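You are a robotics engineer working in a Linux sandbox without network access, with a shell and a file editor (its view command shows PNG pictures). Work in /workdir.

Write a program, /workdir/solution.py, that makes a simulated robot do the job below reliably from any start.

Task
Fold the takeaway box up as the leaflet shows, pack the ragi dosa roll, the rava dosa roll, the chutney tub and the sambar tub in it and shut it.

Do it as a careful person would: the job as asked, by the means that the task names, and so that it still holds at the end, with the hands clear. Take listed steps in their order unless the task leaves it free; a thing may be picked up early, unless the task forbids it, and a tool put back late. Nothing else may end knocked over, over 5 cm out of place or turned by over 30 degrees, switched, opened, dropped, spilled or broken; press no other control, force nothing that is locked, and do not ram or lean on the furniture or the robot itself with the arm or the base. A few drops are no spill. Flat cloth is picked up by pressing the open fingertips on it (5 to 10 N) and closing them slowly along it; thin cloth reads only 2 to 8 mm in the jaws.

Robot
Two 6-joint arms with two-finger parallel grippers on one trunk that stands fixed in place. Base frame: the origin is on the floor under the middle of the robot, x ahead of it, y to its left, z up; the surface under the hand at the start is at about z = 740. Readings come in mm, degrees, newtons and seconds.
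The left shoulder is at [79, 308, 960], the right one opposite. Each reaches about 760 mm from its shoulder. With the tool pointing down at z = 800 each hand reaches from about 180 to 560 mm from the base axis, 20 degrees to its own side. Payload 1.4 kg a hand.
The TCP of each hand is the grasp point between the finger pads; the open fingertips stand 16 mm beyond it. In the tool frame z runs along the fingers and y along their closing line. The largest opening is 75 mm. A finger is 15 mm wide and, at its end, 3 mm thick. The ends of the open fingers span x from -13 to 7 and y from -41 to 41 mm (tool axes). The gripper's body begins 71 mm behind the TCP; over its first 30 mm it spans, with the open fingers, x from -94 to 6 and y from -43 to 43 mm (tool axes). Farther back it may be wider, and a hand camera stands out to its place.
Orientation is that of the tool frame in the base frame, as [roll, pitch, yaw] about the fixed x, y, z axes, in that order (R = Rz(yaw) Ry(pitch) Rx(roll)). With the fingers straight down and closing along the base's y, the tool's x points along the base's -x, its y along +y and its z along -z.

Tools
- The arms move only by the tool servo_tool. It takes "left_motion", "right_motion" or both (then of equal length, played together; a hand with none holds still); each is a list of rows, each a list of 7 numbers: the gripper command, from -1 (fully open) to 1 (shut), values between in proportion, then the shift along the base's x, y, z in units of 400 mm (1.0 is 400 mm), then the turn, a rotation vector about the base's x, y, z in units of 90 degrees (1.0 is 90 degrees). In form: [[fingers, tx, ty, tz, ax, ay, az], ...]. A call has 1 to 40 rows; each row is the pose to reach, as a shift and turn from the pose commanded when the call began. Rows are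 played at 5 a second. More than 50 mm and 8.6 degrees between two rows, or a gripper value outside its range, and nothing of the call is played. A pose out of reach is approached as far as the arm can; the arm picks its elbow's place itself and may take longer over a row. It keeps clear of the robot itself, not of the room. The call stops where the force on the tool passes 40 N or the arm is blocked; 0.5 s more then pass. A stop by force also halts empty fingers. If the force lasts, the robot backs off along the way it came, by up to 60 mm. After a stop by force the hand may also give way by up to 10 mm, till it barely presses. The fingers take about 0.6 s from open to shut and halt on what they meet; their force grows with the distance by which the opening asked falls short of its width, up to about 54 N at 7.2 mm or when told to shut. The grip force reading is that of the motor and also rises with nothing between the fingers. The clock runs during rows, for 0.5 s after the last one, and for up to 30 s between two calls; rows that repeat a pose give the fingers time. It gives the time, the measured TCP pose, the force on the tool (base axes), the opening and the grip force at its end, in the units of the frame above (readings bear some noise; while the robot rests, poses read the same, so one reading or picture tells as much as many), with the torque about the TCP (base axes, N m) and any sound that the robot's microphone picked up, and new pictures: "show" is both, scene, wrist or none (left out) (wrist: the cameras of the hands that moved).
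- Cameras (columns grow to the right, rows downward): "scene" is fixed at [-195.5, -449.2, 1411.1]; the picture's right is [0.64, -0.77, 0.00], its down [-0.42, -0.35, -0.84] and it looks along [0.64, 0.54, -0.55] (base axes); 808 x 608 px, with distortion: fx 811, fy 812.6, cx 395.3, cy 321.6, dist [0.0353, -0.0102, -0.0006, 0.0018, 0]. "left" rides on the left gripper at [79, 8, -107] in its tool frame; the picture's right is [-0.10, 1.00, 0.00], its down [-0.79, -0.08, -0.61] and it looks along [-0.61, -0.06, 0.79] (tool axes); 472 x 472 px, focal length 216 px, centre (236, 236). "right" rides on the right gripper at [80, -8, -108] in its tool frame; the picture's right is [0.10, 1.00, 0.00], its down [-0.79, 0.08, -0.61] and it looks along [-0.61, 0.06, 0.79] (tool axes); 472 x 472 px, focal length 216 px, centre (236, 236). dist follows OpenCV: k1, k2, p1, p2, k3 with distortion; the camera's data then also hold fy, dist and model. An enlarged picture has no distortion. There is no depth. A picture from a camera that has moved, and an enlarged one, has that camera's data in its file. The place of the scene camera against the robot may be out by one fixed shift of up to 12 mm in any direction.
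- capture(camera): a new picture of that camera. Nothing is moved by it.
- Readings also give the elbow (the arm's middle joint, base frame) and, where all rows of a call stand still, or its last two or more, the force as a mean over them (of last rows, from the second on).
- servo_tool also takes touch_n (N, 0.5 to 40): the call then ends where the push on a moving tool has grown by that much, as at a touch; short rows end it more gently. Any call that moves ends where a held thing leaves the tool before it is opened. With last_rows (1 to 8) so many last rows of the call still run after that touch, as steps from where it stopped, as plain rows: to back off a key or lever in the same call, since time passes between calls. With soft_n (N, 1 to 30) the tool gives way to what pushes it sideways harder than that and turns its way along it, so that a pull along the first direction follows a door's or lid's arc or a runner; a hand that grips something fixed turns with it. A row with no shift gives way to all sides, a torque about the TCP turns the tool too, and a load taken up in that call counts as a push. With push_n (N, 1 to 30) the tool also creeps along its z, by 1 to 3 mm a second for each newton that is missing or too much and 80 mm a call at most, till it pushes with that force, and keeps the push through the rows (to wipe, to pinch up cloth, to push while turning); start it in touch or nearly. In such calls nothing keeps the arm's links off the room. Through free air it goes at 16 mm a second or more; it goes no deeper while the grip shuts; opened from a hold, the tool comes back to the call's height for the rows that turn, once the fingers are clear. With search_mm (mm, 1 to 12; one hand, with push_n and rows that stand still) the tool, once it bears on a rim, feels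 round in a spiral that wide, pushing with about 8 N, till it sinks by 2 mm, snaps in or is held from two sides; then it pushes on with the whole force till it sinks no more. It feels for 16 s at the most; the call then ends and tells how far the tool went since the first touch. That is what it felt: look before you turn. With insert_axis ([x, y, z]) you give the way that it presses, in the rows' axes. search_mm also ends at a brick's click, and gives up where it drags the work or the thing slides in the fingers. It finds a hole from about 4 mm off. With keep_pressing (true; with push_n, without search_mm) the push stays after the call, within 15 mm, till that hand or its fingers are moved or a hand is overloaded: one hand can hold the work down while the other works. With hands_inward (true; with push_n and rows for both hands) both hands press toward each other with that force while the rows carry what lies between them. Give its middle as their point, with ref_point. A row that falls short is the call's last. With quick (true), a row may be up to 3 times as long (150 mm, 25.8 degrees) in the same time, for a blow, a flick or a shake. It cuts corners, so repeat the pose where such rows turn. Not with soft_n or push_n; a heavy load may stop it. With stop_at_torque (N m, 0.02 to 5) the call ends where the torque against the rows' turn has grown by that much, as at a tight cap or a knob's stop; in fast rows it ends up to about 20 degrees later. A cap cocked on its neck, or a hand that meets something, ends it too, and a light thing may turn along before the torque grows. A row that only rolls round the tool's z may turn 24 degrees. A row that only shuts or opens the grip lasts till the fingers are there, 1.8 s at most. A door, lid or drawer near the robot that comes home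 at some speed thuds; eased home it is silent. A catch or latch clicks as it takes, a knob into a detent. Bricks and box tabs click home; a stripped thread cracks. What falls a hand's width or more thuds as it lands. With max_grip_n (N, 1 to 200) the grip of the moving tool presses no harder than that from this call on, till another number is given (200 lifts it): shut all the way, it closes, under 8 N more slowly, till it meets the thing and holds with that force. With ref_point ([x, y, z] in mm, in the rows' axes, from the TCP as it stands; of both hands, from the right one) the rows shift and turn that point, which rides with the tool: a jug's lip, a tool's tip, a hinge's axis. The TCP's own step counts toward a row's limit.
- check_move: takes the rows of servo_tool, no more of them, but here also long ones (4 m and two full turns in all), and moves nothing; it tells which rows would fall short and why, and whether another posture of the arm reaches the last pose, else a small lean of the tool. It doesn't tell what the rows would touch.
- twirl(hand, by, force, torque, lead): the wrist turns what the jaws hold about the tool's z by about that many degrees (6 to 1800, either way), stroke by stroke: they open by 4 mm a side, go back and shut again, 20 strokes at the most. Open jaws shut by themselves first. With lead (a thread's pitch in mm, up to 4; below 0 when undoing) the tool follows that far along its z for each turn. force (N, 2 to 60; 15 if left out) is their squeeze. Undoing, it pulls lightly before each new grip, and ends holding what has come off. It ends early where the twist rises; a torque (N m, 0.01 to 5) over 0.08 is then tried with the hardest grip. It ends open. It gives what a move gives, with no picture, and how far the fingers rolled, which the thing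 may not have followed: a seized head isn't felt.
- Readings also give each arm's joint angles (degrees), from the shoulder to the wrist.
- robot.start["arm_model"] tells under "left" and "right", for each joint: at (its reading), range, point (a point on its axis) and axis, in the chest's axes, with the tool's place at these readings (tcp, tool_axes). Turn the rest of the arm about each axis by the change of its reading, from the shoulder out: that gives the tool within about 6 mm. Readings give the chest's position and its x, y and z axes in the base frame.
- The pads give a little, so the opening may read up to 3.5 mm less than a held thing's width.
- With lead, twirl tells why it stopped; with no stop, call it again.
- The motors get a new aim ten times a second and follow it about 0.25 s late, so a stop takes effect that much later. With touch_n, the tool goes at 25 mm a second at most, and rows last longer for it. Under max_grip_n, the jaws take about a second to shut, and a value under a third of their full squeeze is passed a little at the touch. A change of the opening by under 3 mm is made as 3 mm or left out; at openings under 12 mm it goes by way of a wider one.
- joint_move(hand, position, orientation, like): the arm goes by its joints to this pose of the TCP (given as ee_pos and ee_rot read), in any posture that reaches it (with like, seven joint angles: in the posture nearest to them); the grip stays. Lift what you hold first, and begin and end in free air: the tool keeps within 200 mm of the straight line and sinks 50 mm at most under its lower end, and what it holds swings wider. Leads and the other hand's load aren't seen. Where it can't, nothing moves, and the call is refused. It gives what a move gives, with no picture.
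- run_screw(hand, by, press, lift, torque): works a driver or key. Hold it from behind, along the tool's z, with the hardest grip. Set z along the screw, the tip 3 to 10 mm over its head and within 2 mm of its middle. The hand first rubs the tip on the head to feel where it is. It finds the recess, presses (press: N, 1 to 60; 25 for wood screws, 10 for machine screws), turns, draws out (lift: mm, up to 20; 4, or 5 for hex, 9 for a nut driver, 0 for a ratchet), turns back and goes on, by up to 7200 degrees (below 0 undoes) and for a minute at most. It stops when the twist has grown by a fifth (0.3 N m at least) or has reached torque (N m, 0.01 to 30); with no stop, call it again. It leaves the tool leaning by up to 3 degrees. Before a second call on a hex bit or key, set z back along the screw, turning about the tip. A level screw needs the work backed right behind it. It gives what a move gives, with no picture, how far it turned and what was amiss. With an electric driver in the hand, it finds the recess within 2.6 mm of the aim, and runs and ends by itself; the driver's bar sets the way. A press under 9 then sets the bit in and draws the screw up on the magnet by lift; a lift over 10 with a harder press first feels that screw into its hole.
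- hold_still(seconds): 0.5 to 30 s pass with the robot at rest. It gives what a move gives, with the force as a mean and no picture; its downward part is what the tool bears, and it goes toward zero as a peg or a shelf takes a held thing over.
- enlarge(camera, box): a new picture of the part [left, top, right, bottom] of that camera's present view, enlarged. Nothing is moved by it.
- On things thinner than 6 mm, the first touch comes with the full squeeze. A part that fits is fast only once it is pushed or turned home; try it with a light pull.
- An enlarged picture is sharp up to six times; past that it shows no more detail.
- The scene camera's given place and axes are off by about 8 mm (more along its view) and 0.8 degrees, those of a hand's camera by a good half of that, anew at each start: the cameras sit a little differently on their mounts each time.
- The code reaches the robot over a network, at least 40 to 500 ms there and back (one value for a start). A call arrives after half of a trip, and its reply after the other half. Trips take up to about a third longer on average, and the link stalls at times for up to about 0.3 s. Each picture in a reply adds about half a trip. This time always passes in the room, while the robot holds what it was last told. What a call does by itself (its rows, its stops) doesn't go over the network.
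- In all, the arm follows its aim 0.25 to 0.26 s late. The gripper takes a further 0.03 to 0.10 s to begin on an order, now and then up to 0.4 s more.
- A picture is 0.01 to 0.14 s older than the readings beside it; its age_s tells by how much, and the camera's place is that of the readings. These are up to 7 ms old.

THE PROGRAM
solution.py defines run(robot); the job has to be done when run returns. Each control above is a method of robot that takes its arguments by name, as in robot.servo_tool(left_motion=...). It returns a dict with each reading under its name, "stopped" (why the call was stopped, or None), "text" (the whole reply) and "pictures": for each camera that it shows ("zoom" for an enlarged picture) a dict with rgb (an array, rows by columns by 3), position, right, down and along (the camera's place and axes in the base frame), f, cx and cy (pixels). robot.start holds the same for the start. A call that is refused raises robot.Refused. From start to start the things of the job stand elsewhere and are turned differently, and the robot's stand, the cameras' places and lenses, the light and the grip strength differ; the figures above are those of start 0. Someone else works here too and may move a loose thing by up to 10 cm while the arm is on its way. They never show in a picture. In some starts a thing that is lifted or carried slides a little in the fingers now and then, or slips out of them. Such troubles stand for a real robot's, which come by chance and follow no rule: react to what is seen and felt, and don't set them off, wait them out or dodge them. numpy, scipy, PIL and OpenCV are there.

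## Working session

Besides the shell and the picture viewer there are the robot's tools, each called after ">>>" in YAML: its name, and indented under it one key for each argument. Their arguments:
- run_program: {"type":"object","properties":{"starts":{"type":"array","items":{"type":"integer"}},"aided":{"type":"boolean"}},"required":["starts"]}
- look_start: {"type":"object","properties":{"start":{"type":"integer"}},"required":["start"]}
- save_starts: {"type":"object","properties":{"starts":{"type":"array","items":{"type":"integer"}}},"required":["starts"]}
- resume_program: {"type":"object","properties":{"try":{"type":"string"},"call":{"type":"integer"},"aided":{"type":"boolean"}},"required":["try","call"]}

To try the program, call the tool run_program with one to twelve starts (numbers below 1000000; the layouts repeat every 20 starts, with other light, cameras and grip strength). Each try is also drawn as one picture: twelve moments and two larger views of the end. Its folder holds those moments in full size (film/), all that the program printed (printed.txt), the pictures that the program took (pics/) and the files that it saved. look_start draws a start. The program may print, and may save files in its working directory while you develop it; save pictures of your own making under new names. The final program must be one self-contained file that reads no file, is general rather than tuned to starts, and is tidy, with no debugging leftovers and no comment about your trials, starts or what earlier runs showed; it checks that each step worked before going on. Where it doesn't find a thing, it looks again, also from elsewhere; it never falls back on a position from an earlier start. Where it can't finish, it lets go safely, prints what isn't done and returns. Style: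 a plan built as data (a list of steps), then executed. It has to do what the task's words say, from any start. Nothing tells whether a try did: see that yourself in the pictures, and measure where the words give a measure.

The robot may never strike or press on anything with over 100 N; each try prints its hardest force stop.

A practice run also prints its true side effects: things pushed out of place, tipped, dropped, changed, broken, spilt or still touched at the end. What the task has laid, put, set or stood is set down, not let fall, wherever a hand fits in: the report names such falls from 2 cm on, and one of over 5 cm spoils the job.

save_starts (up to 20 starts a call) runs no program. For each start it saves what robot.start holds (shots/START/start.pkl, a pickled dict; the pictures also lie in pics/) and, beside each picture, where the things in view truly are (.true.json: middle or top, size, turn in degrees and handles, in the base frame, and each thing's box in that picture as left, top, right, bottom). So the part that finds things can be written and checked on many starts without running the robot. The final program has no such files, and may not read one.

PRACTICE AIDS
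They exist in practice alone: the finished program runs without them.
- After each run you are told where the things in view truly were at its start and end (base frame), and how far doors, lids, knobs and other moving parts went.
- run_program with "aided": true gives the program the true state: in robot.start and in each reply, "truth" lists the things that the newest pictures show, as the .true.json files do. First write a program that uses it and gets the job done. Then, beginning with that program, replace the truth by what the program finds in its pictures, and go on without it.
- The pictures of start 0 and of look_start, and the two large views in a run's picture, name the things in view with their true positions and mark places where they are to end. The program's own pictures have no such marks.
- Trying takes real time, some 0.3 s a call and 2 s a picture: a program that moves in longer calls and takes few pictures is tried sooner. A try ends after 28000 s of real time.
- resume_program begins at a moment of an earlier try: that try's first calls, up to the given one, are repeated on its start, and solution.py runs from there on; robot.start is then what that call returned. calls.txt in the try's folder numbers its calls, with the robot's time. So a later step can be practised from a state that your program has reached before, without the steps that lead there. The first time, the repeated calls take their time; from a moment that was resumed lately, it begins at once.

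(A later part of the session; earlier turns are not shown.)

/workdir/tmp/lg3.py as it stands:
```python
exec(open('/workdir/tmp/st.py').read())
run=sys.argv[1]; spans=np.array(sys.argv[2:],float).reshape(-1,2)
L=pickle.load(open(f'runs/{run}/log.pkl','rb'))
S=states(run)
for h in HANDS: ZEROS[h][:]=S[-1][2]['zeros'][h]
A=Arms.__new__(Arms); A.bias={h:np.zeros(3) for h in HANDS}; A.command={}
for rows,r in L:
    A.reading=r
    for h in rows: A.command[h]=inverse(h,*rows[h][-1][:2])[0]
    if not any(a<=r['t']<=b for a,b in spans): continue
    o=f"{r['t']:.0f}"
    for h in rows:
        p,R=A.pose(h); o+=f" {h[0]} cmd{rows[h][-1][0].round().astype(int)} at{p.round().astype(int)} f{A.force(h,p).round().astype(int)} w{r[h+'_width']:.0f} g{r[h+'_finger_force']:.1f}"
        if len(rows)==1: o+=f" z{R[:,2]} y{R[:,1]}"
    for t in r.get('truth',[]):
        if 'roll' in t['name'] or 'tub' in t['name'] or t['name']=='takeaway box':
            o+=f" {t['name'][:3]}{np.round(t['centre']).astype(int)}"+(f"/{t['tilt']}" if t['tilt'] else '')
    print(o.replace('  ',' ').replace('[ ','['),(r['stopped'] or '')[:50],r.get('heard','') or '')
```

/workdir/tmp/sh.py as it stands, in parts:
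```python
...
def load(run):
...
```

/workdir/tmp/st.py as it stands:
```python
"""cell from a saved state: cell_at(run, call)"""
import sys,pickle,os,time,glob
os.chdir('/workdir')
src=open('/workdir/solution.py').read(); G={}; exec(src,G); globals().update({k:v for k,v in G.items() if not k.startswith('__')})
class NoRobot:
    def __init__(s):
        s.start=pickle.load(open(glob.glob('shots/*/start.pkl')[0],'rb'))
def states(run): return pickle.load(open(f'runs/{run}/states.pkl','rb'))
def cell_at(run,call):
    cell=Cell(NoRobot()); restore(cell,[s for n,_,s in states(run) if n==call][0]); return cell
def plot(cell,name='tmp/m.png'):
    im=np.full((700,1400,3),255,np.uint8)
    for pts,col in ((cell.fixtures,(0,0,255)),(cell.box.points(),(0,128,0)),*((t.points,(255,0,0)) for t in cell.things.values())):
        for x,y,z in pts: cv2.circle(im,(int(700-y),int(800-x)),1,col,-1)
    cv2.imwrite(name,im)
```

```bash
cd /workdir; python3 tmp/lg3.py 106_start143 1060 1130 | cut -c1-330; echo; python3 tmp/lg3.py 106_start151 1515 1545 1586 1610 1684 1705| cut -c1-330
```

```text
1061 r cmd[319 -333 813] at[317 -335 813] f[0 0 0] w50 g0.2 z[0.3 -0. -1. ] y[-0.6 0.8 -0.2] tak[378 38 741] rag[349 -337 756] rav[383 -386 756] chu[217 432 754] sam[522 582 754]  
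1063 r cmd[333 -334 794] at[331 -335 794] f[1 0 -2] w50 g0.1 z[0.3 -0. -1. ] y[-0.6 0.8 -0.2] tak[378 38 741] rag[349 -337 756] rav[383 -386 756] chu[217 432 754] sam[522 582 754]  
1065 r cmd[336 -334 754] at[335 -335 756] f[1 -1 -6] w50 g0.1 z[0.3 -0. -1. ] y[-0.6 0.8 -0.2] tak[378 38 741] rag[349 -337 756] rav[383 -386 756] chu[217 432 754] sam[522 582 754]  
1066 r cmd[336 -334 754] at[334 -335 754] f[1 0 -1] w34 g0.0 z[0.3 -0. -1. ] y[-0.6 0.8 -0.2] tak[378 38 741] rag[349 -337 756] rav[383 -386 756] chu[217 432 754] sam[522 582 754]  
1069 r cmd[336 -334 754] at[334 -335 754] f[0 0 -1] w28 g3.1 z[0.3 -0. -1. ] y[-0.6 0.8 -0.2] tak[378 38 741] rag[349 -337 757] rav[383 -386 756] chu[217 432 754] sam[522 582 754]  
1070 r cmd[336 -334 794] at[333 -335 794] f[1 0 0] w25 g0.0 z[0.3 -0. -1. ] y[-0.6 0.8 -0.2] tak[378 38 741] rag[345 -332 757]/21 rav[383 -386 756] chu[217 432 754] sam[522 582 754] stopped in row 4 (right hand): the held thing left 
1072 r cmd[333 -334 794] at[333 -335 793] f[0 0 1] w25 g0.1 z[0.3 -0. -1. ] y[-0.6 0.8 -0.2] tak[378 38 741] rag[346 -332 757]/20 rav[383 -386 756] chu[217 432 754] sam[522 582 754]  
1074 r cmd[312 -332 866] at[312 -331 864] f[-1 0 3] w25 g0.2 z[0.3 -0. -1. ] y[-0.6 0.8 -0.2] tak[378 38 741] rag[346 -332 757]/20 rav[383 -386 756] chu[217 432 754] sam[522 582 754]  
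1076 r cmd[290 -400 900] at[291 -401 901] f[0 0 -3] w25 g0.0 z[0. -0. -1.] y[0. 1. -0.] tak[378 38 741] rag[346 -332 757]/20 rav[383 -386 756] chu[217 432 754] sam[522 582 754]  
1078 l cmd[393 158 985] at[392 159 985] f[0 -1 0] w74 g0.2 z[0.1 -0.6 -0.8] y[-0.8 0.4 -0.5] tak[378 38 741] rag[346 -332 757]/20 rav[383 -386 756] chu[217 432 754] sam[522 582 754]  
1082 l cmd[290 400 900] at[290 399 900] f[0 0 0] w74 g0.0 z[0. -0. -1.] y[0. 1. -0.] tak[378 38 741] rag[346 -332 757]/20 rav[383 -386 756] chu[217 432 754] sam[522 582 754]  
1086 r cmd[365 -147 1085] at[365 -147 1083] f[0 -1 1] w75 g0.1 z[0.1 0.6 -0.8] y[1. -0.  0.1] tak[378 38 741] rag[346 -332 757]/20 rav[383 -386 756] chu[217 432 754] sam[522 582 754]  
1090 r cmd[290 -400 900] at[289 -398 902] f[0 -1 -4] w75 g0.0 z[0. 0. -1.] y[-0. 1. 0.] tak[378 38 741] rag[346 -332 757]/20 rav[383 -386 756] chu[217 432 754] sam[522 582 754]  
1093 l cmd[298 204 1102] at[299 205 1101] f[0 -1 0] w74 g0.1 z[0.3 -0.6 -0.8] y[-0.9 0. -0.4] tak[378 38 741] rag[346 -332 757]/20 rav[383 -386 756] chu[217 432 754] sam[522 582 754]  
1097 l cmd[290 400 900] at[289 398 901] f[0 1 -3] w74 g0.1 z[0. -0. -1.] y[-0. 1. -0.] tak[378 38 741] rag[346 -332 757]/20 rav[383 -386 756] chu[217 432 754] sam[522 582 754]  
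1100 r cmd[318 -94 1132] at[320 -96 1129] f[-1 0 1] w75 g0.1 z[0.2 0.4 -0.9] y[0.8 0.5 0.4] tak[378 38 741] rag[346 -332 757]/20 rav[383 -386 756] chu[217 432 754] sam[522 582 754]  
1103 r cmd[290 -400 900] at[289 -400 902] f[0 0 -5] w75 g0.0 z[-0. 0. -1.] y[0. 1. 0.] tak[378 38 741] rag[346 -332 757]/20 rav[383 -386 756] chu[217 432 754] sam[522 582 754]  
1106 r cmd[364 -373 945] at[363 -374 945] f[0 1 0] w75 g0.0 z[-0.1 0.1 -1. ] y[0.5 0.9 0.1] tak[378 38 741] rag[346 -332 757]/20 rav[383 -386 756] chu[217 432 754] sam[522 582 754]  
1108 r cmd[290 -400 900] at[291 -398 900] f[0 -1 -1] w75 g0.0 z[-0. 0. -1.] y[0. 1. 0.] tak[378 38 741] rag[346 -332 757]/20 rav[383 -386 756] chu[217 432 754] sam[522 582 754]  
1111 r cmd[321 -329 813] at[320 -331 812] f[-1 1 3] w50 g0.1 z[0.3 -0. -1. ] y[-0.6 0.8 -0.2] tak[378 38 741] rag[346 -332 757]/20 rav[383 -386 756] chu[217 432 754] sam[522 582 754]  
1112 r cmd[331 -329 794] at[330 -330 792] f[-1 1 5] w50 g0.0 z[0.3 -0. -1. ] y[-0.6 0.8 -0.2] tak[378 38 741] rag[346 -332 757]/20 rav[383 -386 756] chu[217 432 754] sam[522 582 754]  
1115 r cmd[334 -328 754] at[334 -329 755] f[0 0 -1] w50 g0.0 z[0.3 -0. -1. ] y[-0.6 0.8 -0.2] tak[378 38 741] rag[346 -332 757]/20 rav[383 -386 756] chu[217 432 754] sam[522 582 754]  
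1116 r cmd[334 -328 754] at[334 -329 754] f[-1 1 2] w34 g0.1 z[0.3 -0. -1. ] y[-0.6 0.8 -0.2] tak[378 38 741] rag[347 -334 757]/10 rav[383 -387 756] chu[217 432 754] sam[522 582 754]  
1119 r cmd[334 -328 754] at[334 -329 754] f[0 0 1] w28 g3.3 z[0.3 -0. -1. ] y[-0.6 0.8 -0.2] tak[378 38 741] rag[347 -334 757]/10 rav[383 -387 756] chu[217 432 754] sam[522 582 754]  
1120 r cmd[334 -328 794] at[333 -330 793] f[-1 1 5] w28 g3.4 z[0.3 -0. -1. ] y[-0.6 0.8 -0.2] tak[378 38 741] rag[345 -334 795]/10 rav[383 -387 756] chu[217 432 754] sam[522 582 754]  
1123 r cmd[365 -18 824] at[366 -20 823] f[0 0 1] w28 g3.0 z[0.2 -0.2 -1. ] y[0.2 1. -0.2] tak[378 38 741] rag[373 -19 819]/12 rav[383 -387 756] chu[217 432 754] sam[522 582 754]  
1125 r cmd[365 -18 766] at[365 -18 770] f[0 0 -4] w28 g2.7 z[0.2 -0.2 -1. ] y[0.1 1. -0.2] tak[378 38 741] rag[374 -20 765]/12 rav[383 -387 756] chu[217 432 754] sam[522 582 754]  
1126 r cmd[365 -18 754] at[366 -18 760] f[0 0 -6] w28 g2.9 z[0.2 -0.2 -1. ] y[0.1 1. -0.2] tak[378 38 741] rag[374 -20 756]/12 rav[383 -387 756] chu[217 432 754] sam[522 582 754]  
1128 r cmd[365 -18 754] at[366 -20 758] f[0 0 -4] w37 g0.7 z[0.2 -0.2 -1. ] y[0.1 1. -0.2] tak[378 38 741] rag[374 -22 755] rav[383 -387 756] chu[217 432 754] sam[522 582 754]  
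1130 r cmd[365 -18 824] at[365 -20 826] f[0 0 -2] w37 g0.0 z[0.2 -0.2 -1. ] y[0.1 1. -0.2] tak[378 38 741] rag[374 -22 755] rav[383 -387 756] chu[217 432 754] sam[522 582 754]  

1516 r cmd[340 -490 813] at[341 -489 813] f[0 0 -1] w50 g0.0 z[0.1 -0.3 -1. ] y[0.5 0.8 -0.2] tak[368  4 741] rag[366 -52 755] rav[349 -496 756] chu[353 330 754] sam[579 346 754]  
1518 r cmd[339 -504 794] at[338 -504 795] f[0 0 -2] w50 g0.0 z[0.1 -0.3 -1. ] y[0.5 0.8 -0.2] tak[368  4 741] rag[366 -52 755] rav[349 -496 756] chu[353 330 754] sam[579 346 754]  
1520 r cmd[340 -507 754] at[341 -508 756] f[0 -1 -4] w50 g0.1 z[0.1 -0.3 -1. ] y[0.5 0.8 -0.2] tak[368  4 741] rag[366 -52 755] rav[349 -496 756] chu[353 330 754] sam[579 346 754]  
1522 r cmd[340 -507 754] at[341 -508 756] f[0 0 -2] w34 g0.0 z[0.1 -0.3 -1. ] y[0.5 0.8 -0.2] tak[368  4 741] rag[366 -52 755] rav[349 -496 756] chu[353 330 754] sam[579 346 754]  
1524 r cmd[340 -507 754] at[341 -507 755] f[0 0 -2] w28 g3.6 z[0.1 -0.3 -1. ] y[0.5 0.8 -0.2] tak[368  4 741] rag[366 -52 755] rav[348 -496 757] chu[353 330 754] sam[579 346 754]  
1526 r cmd[340 -507 794] at[339 -506 793] f[0 1 3] w28 g3.2 z[0.1 -0.3 -1. ] y[0.5 0.8 -0.2] tak[368  4 741] rag[366 -52 755] rav[347 -495 794] chu[353 330 754] sam[579 346 754]  
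1530 r cmd[369 -11 824] at[360 -165 863] f[-3 23 -3] w28 g0.1 z[0.1 -0.1 -1. ] y[0.2 1. -0.1] tak[368  4 741] rag[366 -51 755] rav[367 -107 752]/60 chu[353 330 754] sam[579 346 754] stopped in row 11 (right hand): the held thing lef thud
1532 r cmd[290 -400 900] at[290 -400 900] f[0 0 0] w28 g0.0 z[-0. -0. -1.] y[-0. 1. -0.] tak[368  5 741] rag[366 -51 755] rav[367 -104 753]/89 chu[353 330 754] sam[579 346 754]  
1536 l cmd[377 153 1032] at[376 154 1033] f[1 -4 -3] w75 g0.0 z[0.1 -0.6 -0.8] y[-1. -0. -0.1] tak[368  5 741] rag[366 -51 755] rav[367 -104 753]/89 chu[353 330 754] sam[579 346 754]  
1541 l cmd[290 400 900] at[292 398 900] f[0 1 0] w75 g0.2 z[-0. -0. -1.] y[-0. 1. -0.] tak[368  5 741] rag[366 -51 755] rav[367 -104 753]/89 chu[353 330 754] sam[579 346 754]  
1544 r cmd[377 -155 1032] at[377 -155 1032] f[0 1 0] w75 g0.1 z[0.1 0.6 -0.8] y[1. -0.  0.1] tak[368  5 741] rag[366 -51 755] rav[367 -104 753]/89 chu[353 330 754] sam[579 346 754]  
1588 l cmd[351 -105 808] at[350 -104 810] f[1 -1 -3] w50 g0.1 z[0.4 -0.2 -0.9] y[0.  1. -0.2] tak[364 45 741] rag[362 -11 755] rav[367 -104 753]/89 chu[353 330 754] sam[579 346 754]  
1590 l cmd[364 -105 791] at[365 -104 793] f[1 -1 -3] w50 g0.0 z[0.4 -0.2 -0.9] y[0.  1. -0.2] tak[364 45 741] rag[362 -11 755] rav[367 -104 753]/89 chu[353 330 754] sam[579 346 754]  
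1592 l cmd[370 -107 752] at[371 -108 756] f[1 -1 -5] w50 g0.0 z[0.4 -0.2 -0.9] y[0.  1. -0.2] tak[364 45 741] rag[362 -11 755] rav[367 -104 753]/89 chu[353 330 754] sam[579 346 754]  
1594 l cmd[370 -107 752] at[372 -108 756] f[1 -1 -5] w34 g0.1 z[0.4 -0.2 -0.9] y[0.  1. -0.2] tak[364 45 741] rag[362 -11 755] rav[367 -104 753]/89 chu[353 330 754] sam[579 346 754]  
1596 l cmd[370 -107 752] at[371 -107 755] f[1 -1 -3] w27 g0.1 z[0.4 -0.2 -0.9] y[0.  1. -0.2] tak[364 45 741] rag[362 -11 755] rav[367 -102 753]/89 chu[353 330 754] sam[579 346 754]  
1599 l cmd[370 -107 752] at[370 -108 754] f[1 -1 -3] w24 g1.0 z[0.4 -0.2 -0.9] y[0.  1. -0.2] tak[364 45 741] rag[362 -11 755] rav[368 -101 753]/90 chu[353 330 754] sam[579 346 754]  
1599 l cmd[370 -107 752] at[370 -108 754] f[1 -1 -3] w24 g1.0 z[0.4 -0.2 -0.9] y[0.  1. -0.2] tak[364 45 741] rag[362 -11 755] rav[368 -101 753]/90 chu[353 330 754] sam[579 346 754]  
1601 l cmd[370 -108 754] at[370 -108 754] f[0 0 0] w24 g1.5 z[0.4 -0.2 -0.9] y[0.  1. -0.2] tak[364 45 741] rag[362 -11 755] rav[368 -101 753]/90 chu[353 330 754] sam[579 346 754]  
1603 l cmd[340 -93 821] at[339 -93 818] f[-1 1 3] w24 g1.3 z[0.4 -0.2 -0.9] y[0.  1. -0.2] tak[364 45 741] rag[362 -11 755] rav[337 -87 818]/89 chu[353 330 754] sam[579 346 754]  
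1607 l cmd[290 400 900] at[292 398 902] f[-1 1 -4] w24 g0.0 z[0. 0. -1.] y[-0. 1. 0.] tak[375 193 741] rag[411 149 755] rav[311 379 753]/89 chu[350 334 754] sam[579 346 754]  
1610 l cmd[397 162 984] at[398 166 984] f[1 -4 -3] w74 g0.2 z[0.1 -0.6 -0.8] y[-0.8 0.4 -0.5] tak[375 193 741] rag[411 149 755] rav[311 379 753]/89 chu[350 334 754] sam[579 346 754]  
1686 l cmd[312 376 789] at[311 375 790] f[0 0 -3] w50 g0.0 z[0. -0.2 -1. ] y[-0.1 1. -0.2] tak[368  7 741] rag[366 -49 755] rav[311 379 753]/89 chu[349 335 754] sam[579 346 754]  
1688 l cmd[313 375 749] at[311 372 750] f[0 0 -2] w50 g0.2 z[0. -0.2 -1. ] y[-0.1 1. -0.2] tak[368  7 741] rag[366 -49 755] rav[311 379 753]/89 chu[349 335 754] sam[579 346 754]  
1690 l cmd[313 375 749] at[310 372 749] f[0 1 1] w34 g0.1 z[0. -0.2 -1. ] y[-0.2 1. -0.2] tak[368  7 741] rag[366 -49 755] rav[311 379 753]/89 chu[349 335 754] sam[579 346 754]  
1692 l cmd[313 375 749] at[310 371 749] f[0 1 2] w27 g0.1 z[0. -0.2 -1. ] y[-0.2 1. -0.2] tak[368  7 741] rag[366 -49 755] rav[311 379 753]/89 chu[349 335 754] sam[579 346 754]  
1694 l cmd[313 375 749] at[311 372 749] f[0 1 2] w23 g2.0 z[0. -0.2 -1. ] y[-0.2 1. -0.2] tak[368  7 741] rag[366 -49 755] rav[311 380 753]/89 chu[349 335 754] sam[579 346 754]  
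1696 l cmd[313 375 789] at[311 372 788] f[0 1 4] w23 g2.0 z[0. -0.2 -1. ] y[-0.2 1. -0.2] tak[368  7 741] rag[366 -49 755] rav[312 380 792]/89 chu[349 335 754] sam[579 346 754]  
1699 l cmd[369 -10 823] at[367 -13 822] f[0 1 1] w23 g1.9 z[-0. -0.2 -1. ] y[-0.  1. -0.2] tak[368  7 741] rag[366 -49 755] rav[372 -7 825]/89 chu[349 335 754] sam[579 346 754]  
1701 l cmd[371 -8 765] at[370 -11 770] f[0 -1 -5] w23 g2.1 z[-0. -0.2 -1. ] y[-0.  1. -0.2] tak[368  7 741] rag[366 -49 755] rav[374 -4 771]/89 chu[349 335 754]  
1702 l cmd[371 -8 753] at[369 -11 758] f[0 -1 -4] w23 g1.4 z[-0. -0.2 -1. ] y[-0.  1. -0.2] tak[368  7 741] rag[366 -49 755] rav[374 -4 759]/89 chu[349 335 754]  
1704 l cmd[371 -8 753] at[370 -10 757] f[0 -1 -4] w36 g0.1 z[-0. -0.2 -1. ] y[-0.  1. -0.2] tak[368  7 741] rag[366 -49 755] rav[374 -4 756]/89 chu[349 335 754]  
```

```bash
cd /workdir; ls runs/106_start143 | head -20
```

```text
calls.txt
detail.txt
film
film.png
log.pkl
pics
printed.txt
shots.pkl
solution.py
states.pkl
```

```bash
cd /workdir; grep -lE "left the tool|slipped out" runs/*/printed.txt | tr '\n' ' '; echo; grep -ohE "(roll|tub): (stopped in row [0-9]+ \((left|right) hand\): the held thing left|the [a-z ]* slipped out)" runs/*/printed.txt | sort | uniq -c; python3 - <<'E'
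import pickle
L=pickle.load(open('/workdir/runs/106_start143/log.pkl','rb'))
for rows,r in L:
    if 1064<r['t']<1075 or 1114<r['t']<1131 or 1152<r['t']<1171:
        h='right'
        print(round(r['t'],1),len(rows.get(h,[])),rows[h][-1][2] if h in rows else None,r['right_width'],r['right_finger_force'],r['stopped'],[ (t['name'],t['centre'],t['size'],t['tilt'],t['yaw']) for t in r['truth'] if 'roll' in t['name']])
print(L[-1][1]['truth'])
E
```

```text
runs/027_start5/printed.txt runs/042_start5/printed.txt runs/044_start5/printed.txt runs/047_start5/printed.txt runs/074_start39/printed.txt runs/083_start71/printed.txt runs/083_start78/printed.txt runs/084_start62/printed.txt runs/085_start117/printed.txt runs/087_start115/printed.txt runs/106_start143/printed.txt runs/106_start151/printed.txt runs/106_start159/printed.txt 
      1 roll: stopped in row 11 (right hand): the held thing left
      1 roll: stopped in row 16 (right hand): the held thing left
      2 roll: stopped in row 4 (right hand): the held thing left
      1 roll: stopped in row 5 (right hand): the held thing left
      1 roll: stopped in row 8 (right hand): the held thing left
      1 roll: the rava dosa roll slipped out
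      1 tub: stopped in row 5 (left hand): the held thing left
      1 tub: stopped in row 6 (left hand): the held thing left
1064.7 5 50 50.0 0.1 None [('ragi dosa roll', [349.0, -337.0, 756.0], [32.0, 140.0, 25.0], 0, -54.0), ('rava dosa roll', [383.0, -386.0, 756.0], [32.0, 140.0, 25.0], 0, -57.0)]
1066.1 3 34.0 34.0 0.0 None [('ragi dosa roll', [349.0, -337.0, 756.0], [32.0, 140.0, 25.0], 0, -54.0), ('rava dosa roll', [383.0, -386.0, 756.0], [32.0, 140.0, 25.0], 0, -57.0)]
1068.7 8 27.2 27.9 3.1 None [('ragi dosa roll', [349.0, -337.0, 757.0], [32.0, 140.0, 25.0], 0, -53.0), ('rava dosa roll', [383.0, -386.0, 756.0], [32.0, 140.0, 25.0], 0, -57.0)]
1070.2 4 27.2 24.8 0.0 stopped in row 4 (right hand): the held thing left the tool; the commanded pose is now the measured one [('ragi dosa roll', [345.0, -332.0, 757.0], [32.0, 140.0, 25.0], 21, -51.0), ('rava dosa roll', [383.0, -386.0, 756.0], [32.0, 140.0, 25.0], 0, -57.0)]
1071.7 4 24.8 24.8 0.1 None [('ragi dosa roll', [346.0, -332.0, 757.0], [32.0, 140.0, 25.0], 20, -51.0), ('rava dosa roll', [383.0, -386.0, 756.0], [32.0, 140.0, 25.0], 0, -57.0)]
1073.5 6 24.8 24.8 0.2 None [('ragi dosa roll', [346.0, -332.0, 757.0], [32.0, 140.0, 25.0], 20, -51.0), ('rava dosa roll', [383.0, -386.0, 756.0], [32.0, 140.0, 25.0], 0, -57.0)]
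1114.6 5 50 50.0 0.0 None [('ragi dosa roll', [346.0, -332.0, 757.0], [32.0, 140.0, 25.0], 20, -51.0), ('rava dosa roll', [383.0, -386.0, 756.0], [32.0, 140.0, 25.0], 0, -57.0)]
1116.1 3 34.0 34.0 0.1 None [('ragi dosa roll', [347.0, -334.0, 757.0], [32.0, 140.0, 25.0], 10, -51.0), ('rava dosa roll', [383.0, -387.0, 756.0], [32.0, 140.0, 25.0], 0, -57.0)]
1118.7 8 27.2 27.7 3.3 None [('ragi dosa roll', [347.0, -334.0, 757.0], [32.0, 140.0, 25.0], 10, -51.0), ('rava dosa roll', [383.0, -387.0, 756.0], [32.0, 140.0, 25.0], 0, -57.0)]
1120.2 4 27.2 27.7 3.4 None [('ragi dosa roll', [345.0, -334.0, 795.0], [32.0, 140.0, 25.0], 10, -50.0), ('rava dosa roll', [383.0, -387.0, 756.0], [32.0, 140.0, 25.0], 0, -57.0)]
1123.0 10 27.2 27.5 3.0 None [('ragi dosa roll', [373.0, -19.0, 819.0], [32.0, 140.0, 25.0], 12, -99.0), ('rava dosa roll', [383.0, -387.0, 756.0], [32.0, 140.0, 25.0], 0, -57.0)]
1124.7 4 27.2 27.5 2.7 None [('ragi dosa roll', [374.0, -20.0, 765.0], [32.0, 140.0, 25.0], 12, -98.0), ('rava dosa roll', [383.0, -387.0, 756.0], [32.0, 140.0, 25.0], 0, -57.0)]
1126.1 4 27.2 27.5 2.9 None [('ragi dosa roll', [374.0, -20.0, 756.0], [32.0, 140.0, 25.0], 12, -98.0), ('rava dosa roll', [383.0, -387.0, 756.0], [32.0, 140.0, 25.0], 0, -57.0)]
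1127.9 5 36.5 36.7 0.7 None [('ragi dosa roll', [374.0, -22.0, 755.0], [32.0, 140.0, 25.0], 0, -98.0), ('rava dosa roll', [383.0, -387.0, 756.0], [32.0, 140.0, 25.0], 0, -57.0)]
1129.6 5 36.5 36.7 0.0 None [('ragi dosa roll', [374.0, -22.0, 755.0], [32.0, 140.0, 25.0], 0, -98.0), ('rava dosa roll', [383.0, -387.0, 756.0], [32.0, 140.0, 25.0], 0, -57.0)]
1153.9 5 50 49.7 0.0 None [('ragi dosa roll', [374.0, -22.0, 755.0], [32.0, 140.0, 25.0], 0, -98.0), ('rava dosa roll', [383.0, -387.0, 756.0], [32.0, 140.0, 25.0], 0, -57.0)]
1155.4 3 34.0 33.7 0.1 None [('ragi dosa roll', [374.0, -22.0, 755.0], [32.0, 140.0, 25.0], 0, -98.0), ('rava dosa roll', [383.0, -387.0, 756.0], [32.0, 140.0, 25.0], 0, -57.0)]
1158.0 8 27.2 27.5 3.9 None [('ragi dosa roll', [374.0, -22.0, 755.0], [32.0, 140.0, 25.0], 0, -98.0), ('rava dosa roll', [383.0, -387.0, 756.0], [32.0, 140.0, 25.0], 0, -56.0)]
1159.4 4 27.2 27.5 3.0 None [('ragi dosa roll', [374.0, -22.0, 755.0], [32.0, 140.0, 25.0], 0, -98.0), ('rava dosa roll', [383.0, -387.0, 795.0], [32.0, 140.0, 25.0], 0, -56.0)]
1164.0 13 27.2 27.5 3.6 None [('ragi dosa roll', [374.0, -22.0, 755.0], [32.0, 140.0, 25.0], 0, -98.0), ('rava dosa roll', [379.0, 25.0, 825.0], [32.0, 140.0, 25.0], 1, -99.0)]
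1165.7 4 27.2 27.5 3.4 None [('ragi dosa roll', [374.0, -22.0, 755.0], [32.0, 140.0, 25.0], 0, -98.0), ('rava dosa roll', [375.0, 26.0, 772.0], [32.0, 140.0, 25.0], 1, -99.0)]
1167.1 4 27.2 27.5 3.4 None [('ragi dosa roll', [374.0, -22.0, 755.0], [32.0, 140.0, 25.0], 0, -98.0), ('rava dosa roll', [375.0, 26.0, 759.0], [32.0, 140.0, 25.0], 1, -99.0)]
1168.7 5 36.5 36.5 0.1 None [('ragi dosa roll', [374.0, -22.0, 755.0], [32.0, 140.0, 25.0], 0, -98.0), ('rava dosa roll', [375.0, 26.0, 755.0], [32.0, 140.0, 25.0], 0, -99.0)]
1170.5 5 36.5 36.5 0.0 None [('ragi dosa roll', [374.0, -22.0, 755.0], [32.0, 140.0, 25.0], 0, -98.0), ('rava dosa roll', [375.0, 26.0, 755.0], [32.0, 140.0, 25.0], 0, -99.0)]
[{'name': 'takeaway box', 'centre': [363.0, 3.0, 741.0], 'size': [183.0, 193.0, 3.0], 'yaw': -82.0, 'tilt': 0, 'foot_top_z': [740.0, 743.0]}, {'name': 'ragi dosa roll', 'centre': [390.0, -56.0, 755.0], 'size': [32.0, 140.0, 25.0], 'yaw': -82.0, 'tilt': 0, 'foot_top_z': [743.0, 768.0]}, {'name': 'takeaway box inside', 'top': [365.0, 3.0, 743.0], 'size': [156.0, 156.0], 'yaw': -82.0}, {'name': 'rava dosa roll', 'centre': [369.0, -10.0, 752.0], 'size': [32.0, 140.0, 25.0], 'yaw': -83.0, 'tilt': 0, 'foot_top_z': [739.0, 765.0]}, {'name': 'chutney tub', 'centre': [397.0, 56.0, 757.0], 'size': [56.0, 56.0, 28.0], 'yaw': 75.0, 'tilt': 0, 'foot_top_z': [743.0, 771.0]}, {'name': 'sambar tub', 'centre': [332.0, 44.0, 757.0], 'size': [56.0, 56.0, 28.0], 'yaw': 137.0, 'tilt': 0, 'foot_top_z': [743.0, 771.0]}, {'name': 'steel dosa platter', 'centre': [367.0, -362.0, 744.0], 'size': [125.0, 185.0, 8.0], 'yaw': -56.0, 'tilt': 0, 'foot_top_z': [740.0, 748.0]}, {'name': 'takeaway box left side', 'centre': [351.0, 94.0, 768.0], 'moves': 'turns', 'axis': [0.99, 0.13, 0.0], 'pivot': [351.0, 94.0, 741.0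], 'now': 90.5, 'shut_open': [90.0, 0.0]}, {'name': 'takeaway box left lid wing', 'centre': [354.0, 90.0, 771.0], 'handles': [[342.0, 89.0, 755.0]], 'moves': 'turns', 'axis': [-0.99, -0.13, -0.03], 'pivot': [357.0, 90.0, 792.0], 'now': 88.1, 'shut_open': [90.0, 0.0]}, {'name': 'takeaway box right side', 'centre': [375.0, -88.0, 768.0], 'moves': 'turns', 'axis': [-0.99, -0.13, 0.0], 'pivot': [375.0, -88.0, 741.0], 'now': 89.4, 'shut_open': [90.0, 0.0]}, {'name': 'takeaway box right lid wing', 'centre': [378.0, -83.0, 771.0], 'handles': [[366.0, -86.0, 755.0]], 'moves': 'turns', 'axis': [0.99, 0.13, 0.03], 'pivot': [380.0, -82.0, 792.0], 'now': 88.0, 'shut_open': [90.0, 0.0]}, {'name': 'takeaway box right front ear', 'centre': [279.0, -71.0, 768.0], 'handles': [[276.0, -49.0, 764.0]], 'moves': 'turns', 'axis': [0.0, 0.01, -1.0], 'pivot': [283.0, -100.0, 769.0], 'now': 89.6, 'shut_open': [90.0, 0.0]}, {'name': 'takeaway box left front ear', 'centre': [262.0, 52.0, 768.0], 'handles': [[265.0, 30.0, 757.0]], 'moves': 'turns', 'axis': [0.0, -0.01, 1.0], 'pivot': [258.0, 81.0, 769.0], 'now': 89.6, 'shut_open': [90.0, 0.0]}, {'name': 'takeaway box left back ear', 'centre': [447.0, 77.0, 768.0], 'handles': [[451.0, 55.0, 757.0]], 'moves': 'turns', 'axis': [0.0, 0.01, -1.0], 'pivot': [443.0, 106.0, 769.0], 'now': 89.6, 'shut_open': [90.0, 0.0]}, {'name': 'takeaway box wall top', 'centre': [270.0, -9.0, 795.0], 'moves': 'turns', 'axis': [-0.13, 0.99, 0.0], 'pivot': [267.0, -10.0, 794.0], 'now': 86.1, 'shut_open': [90.0, 0.0]}, {'name': 'takeaway box right back ear', 'centre': [464.0, -46.0, 768.0], 'handles': [[461.0, -24.0, 764.0]], 'moves': 'turns', 'axis': [0.0, -0.01, 1.0], 'pivot': [468.0, -75.0, 769.0], 'now': 89.8, 'shut_open': [90.0, 0.0]}]
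```

```bash
cd /workdir; cat runs/106_start143/printed.txt | tail -3; sed -n 540,556p runs/106_start143/calls.txt; ls runs/106_start143/film; ls runs/106_start143/pics | wc -l
```

```text
127s ls 89 (88) | 219s rs 90 (89) | 276s rfe 88 (90) | 331s lbe 79 (79) | 385s lbe 92 (91) | 463s lfe 85 (86) | 530s rbe 40 (41) | 582s rbe 91 (89) | 693s fw 88 (90) | 753s bw 45 (45) | 837s llw 47 (45) | 910s llw 79 (78) | 1000s rlw 77 (78) | 1055s lf 62 (59) | ragi dosa roll: stopped in row 4 (right hand): the held thing left the tool; the commanded pose is now the measured one
1108s rdr -1000 | 1146s rdr -8 | 1188s rdr -3 | 1265s ct -3 | 1309s st -4 | 1372s l 95 (65) | 1428s l 75 (78) | 1489s l 90 (92) | The box is folded, packed and shut.
540 1055.3 s servo_tool
541 1060.9 s servo_tool
542 1061.0 s capture
543 1062.6 s servo_tool
544 1062.7 s capture
545 1064.7 s servo_tool
546 1066.1 s servo_tool
547 1068.7 s servo_tool
548 1070.2 s servo_tool
549 1071.7 s servo_tool
550 1073.5 s servo_tool
551 1075.6 s servo_tool
552 1078.5 s servo_tool
553 1078.6 s capture
554 1081.6 s servo_tool
555 1085.5 s servo_tool
556 1085.6 s capture
00_0s.png
01_52s.png
02_96s.png
03_135s.png
04_211s.png
05_334s.png
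06_524s.png
07_687s.png
08_852s.png
09_1000s.png
10_1236s.png
11_1489s.png
238
```

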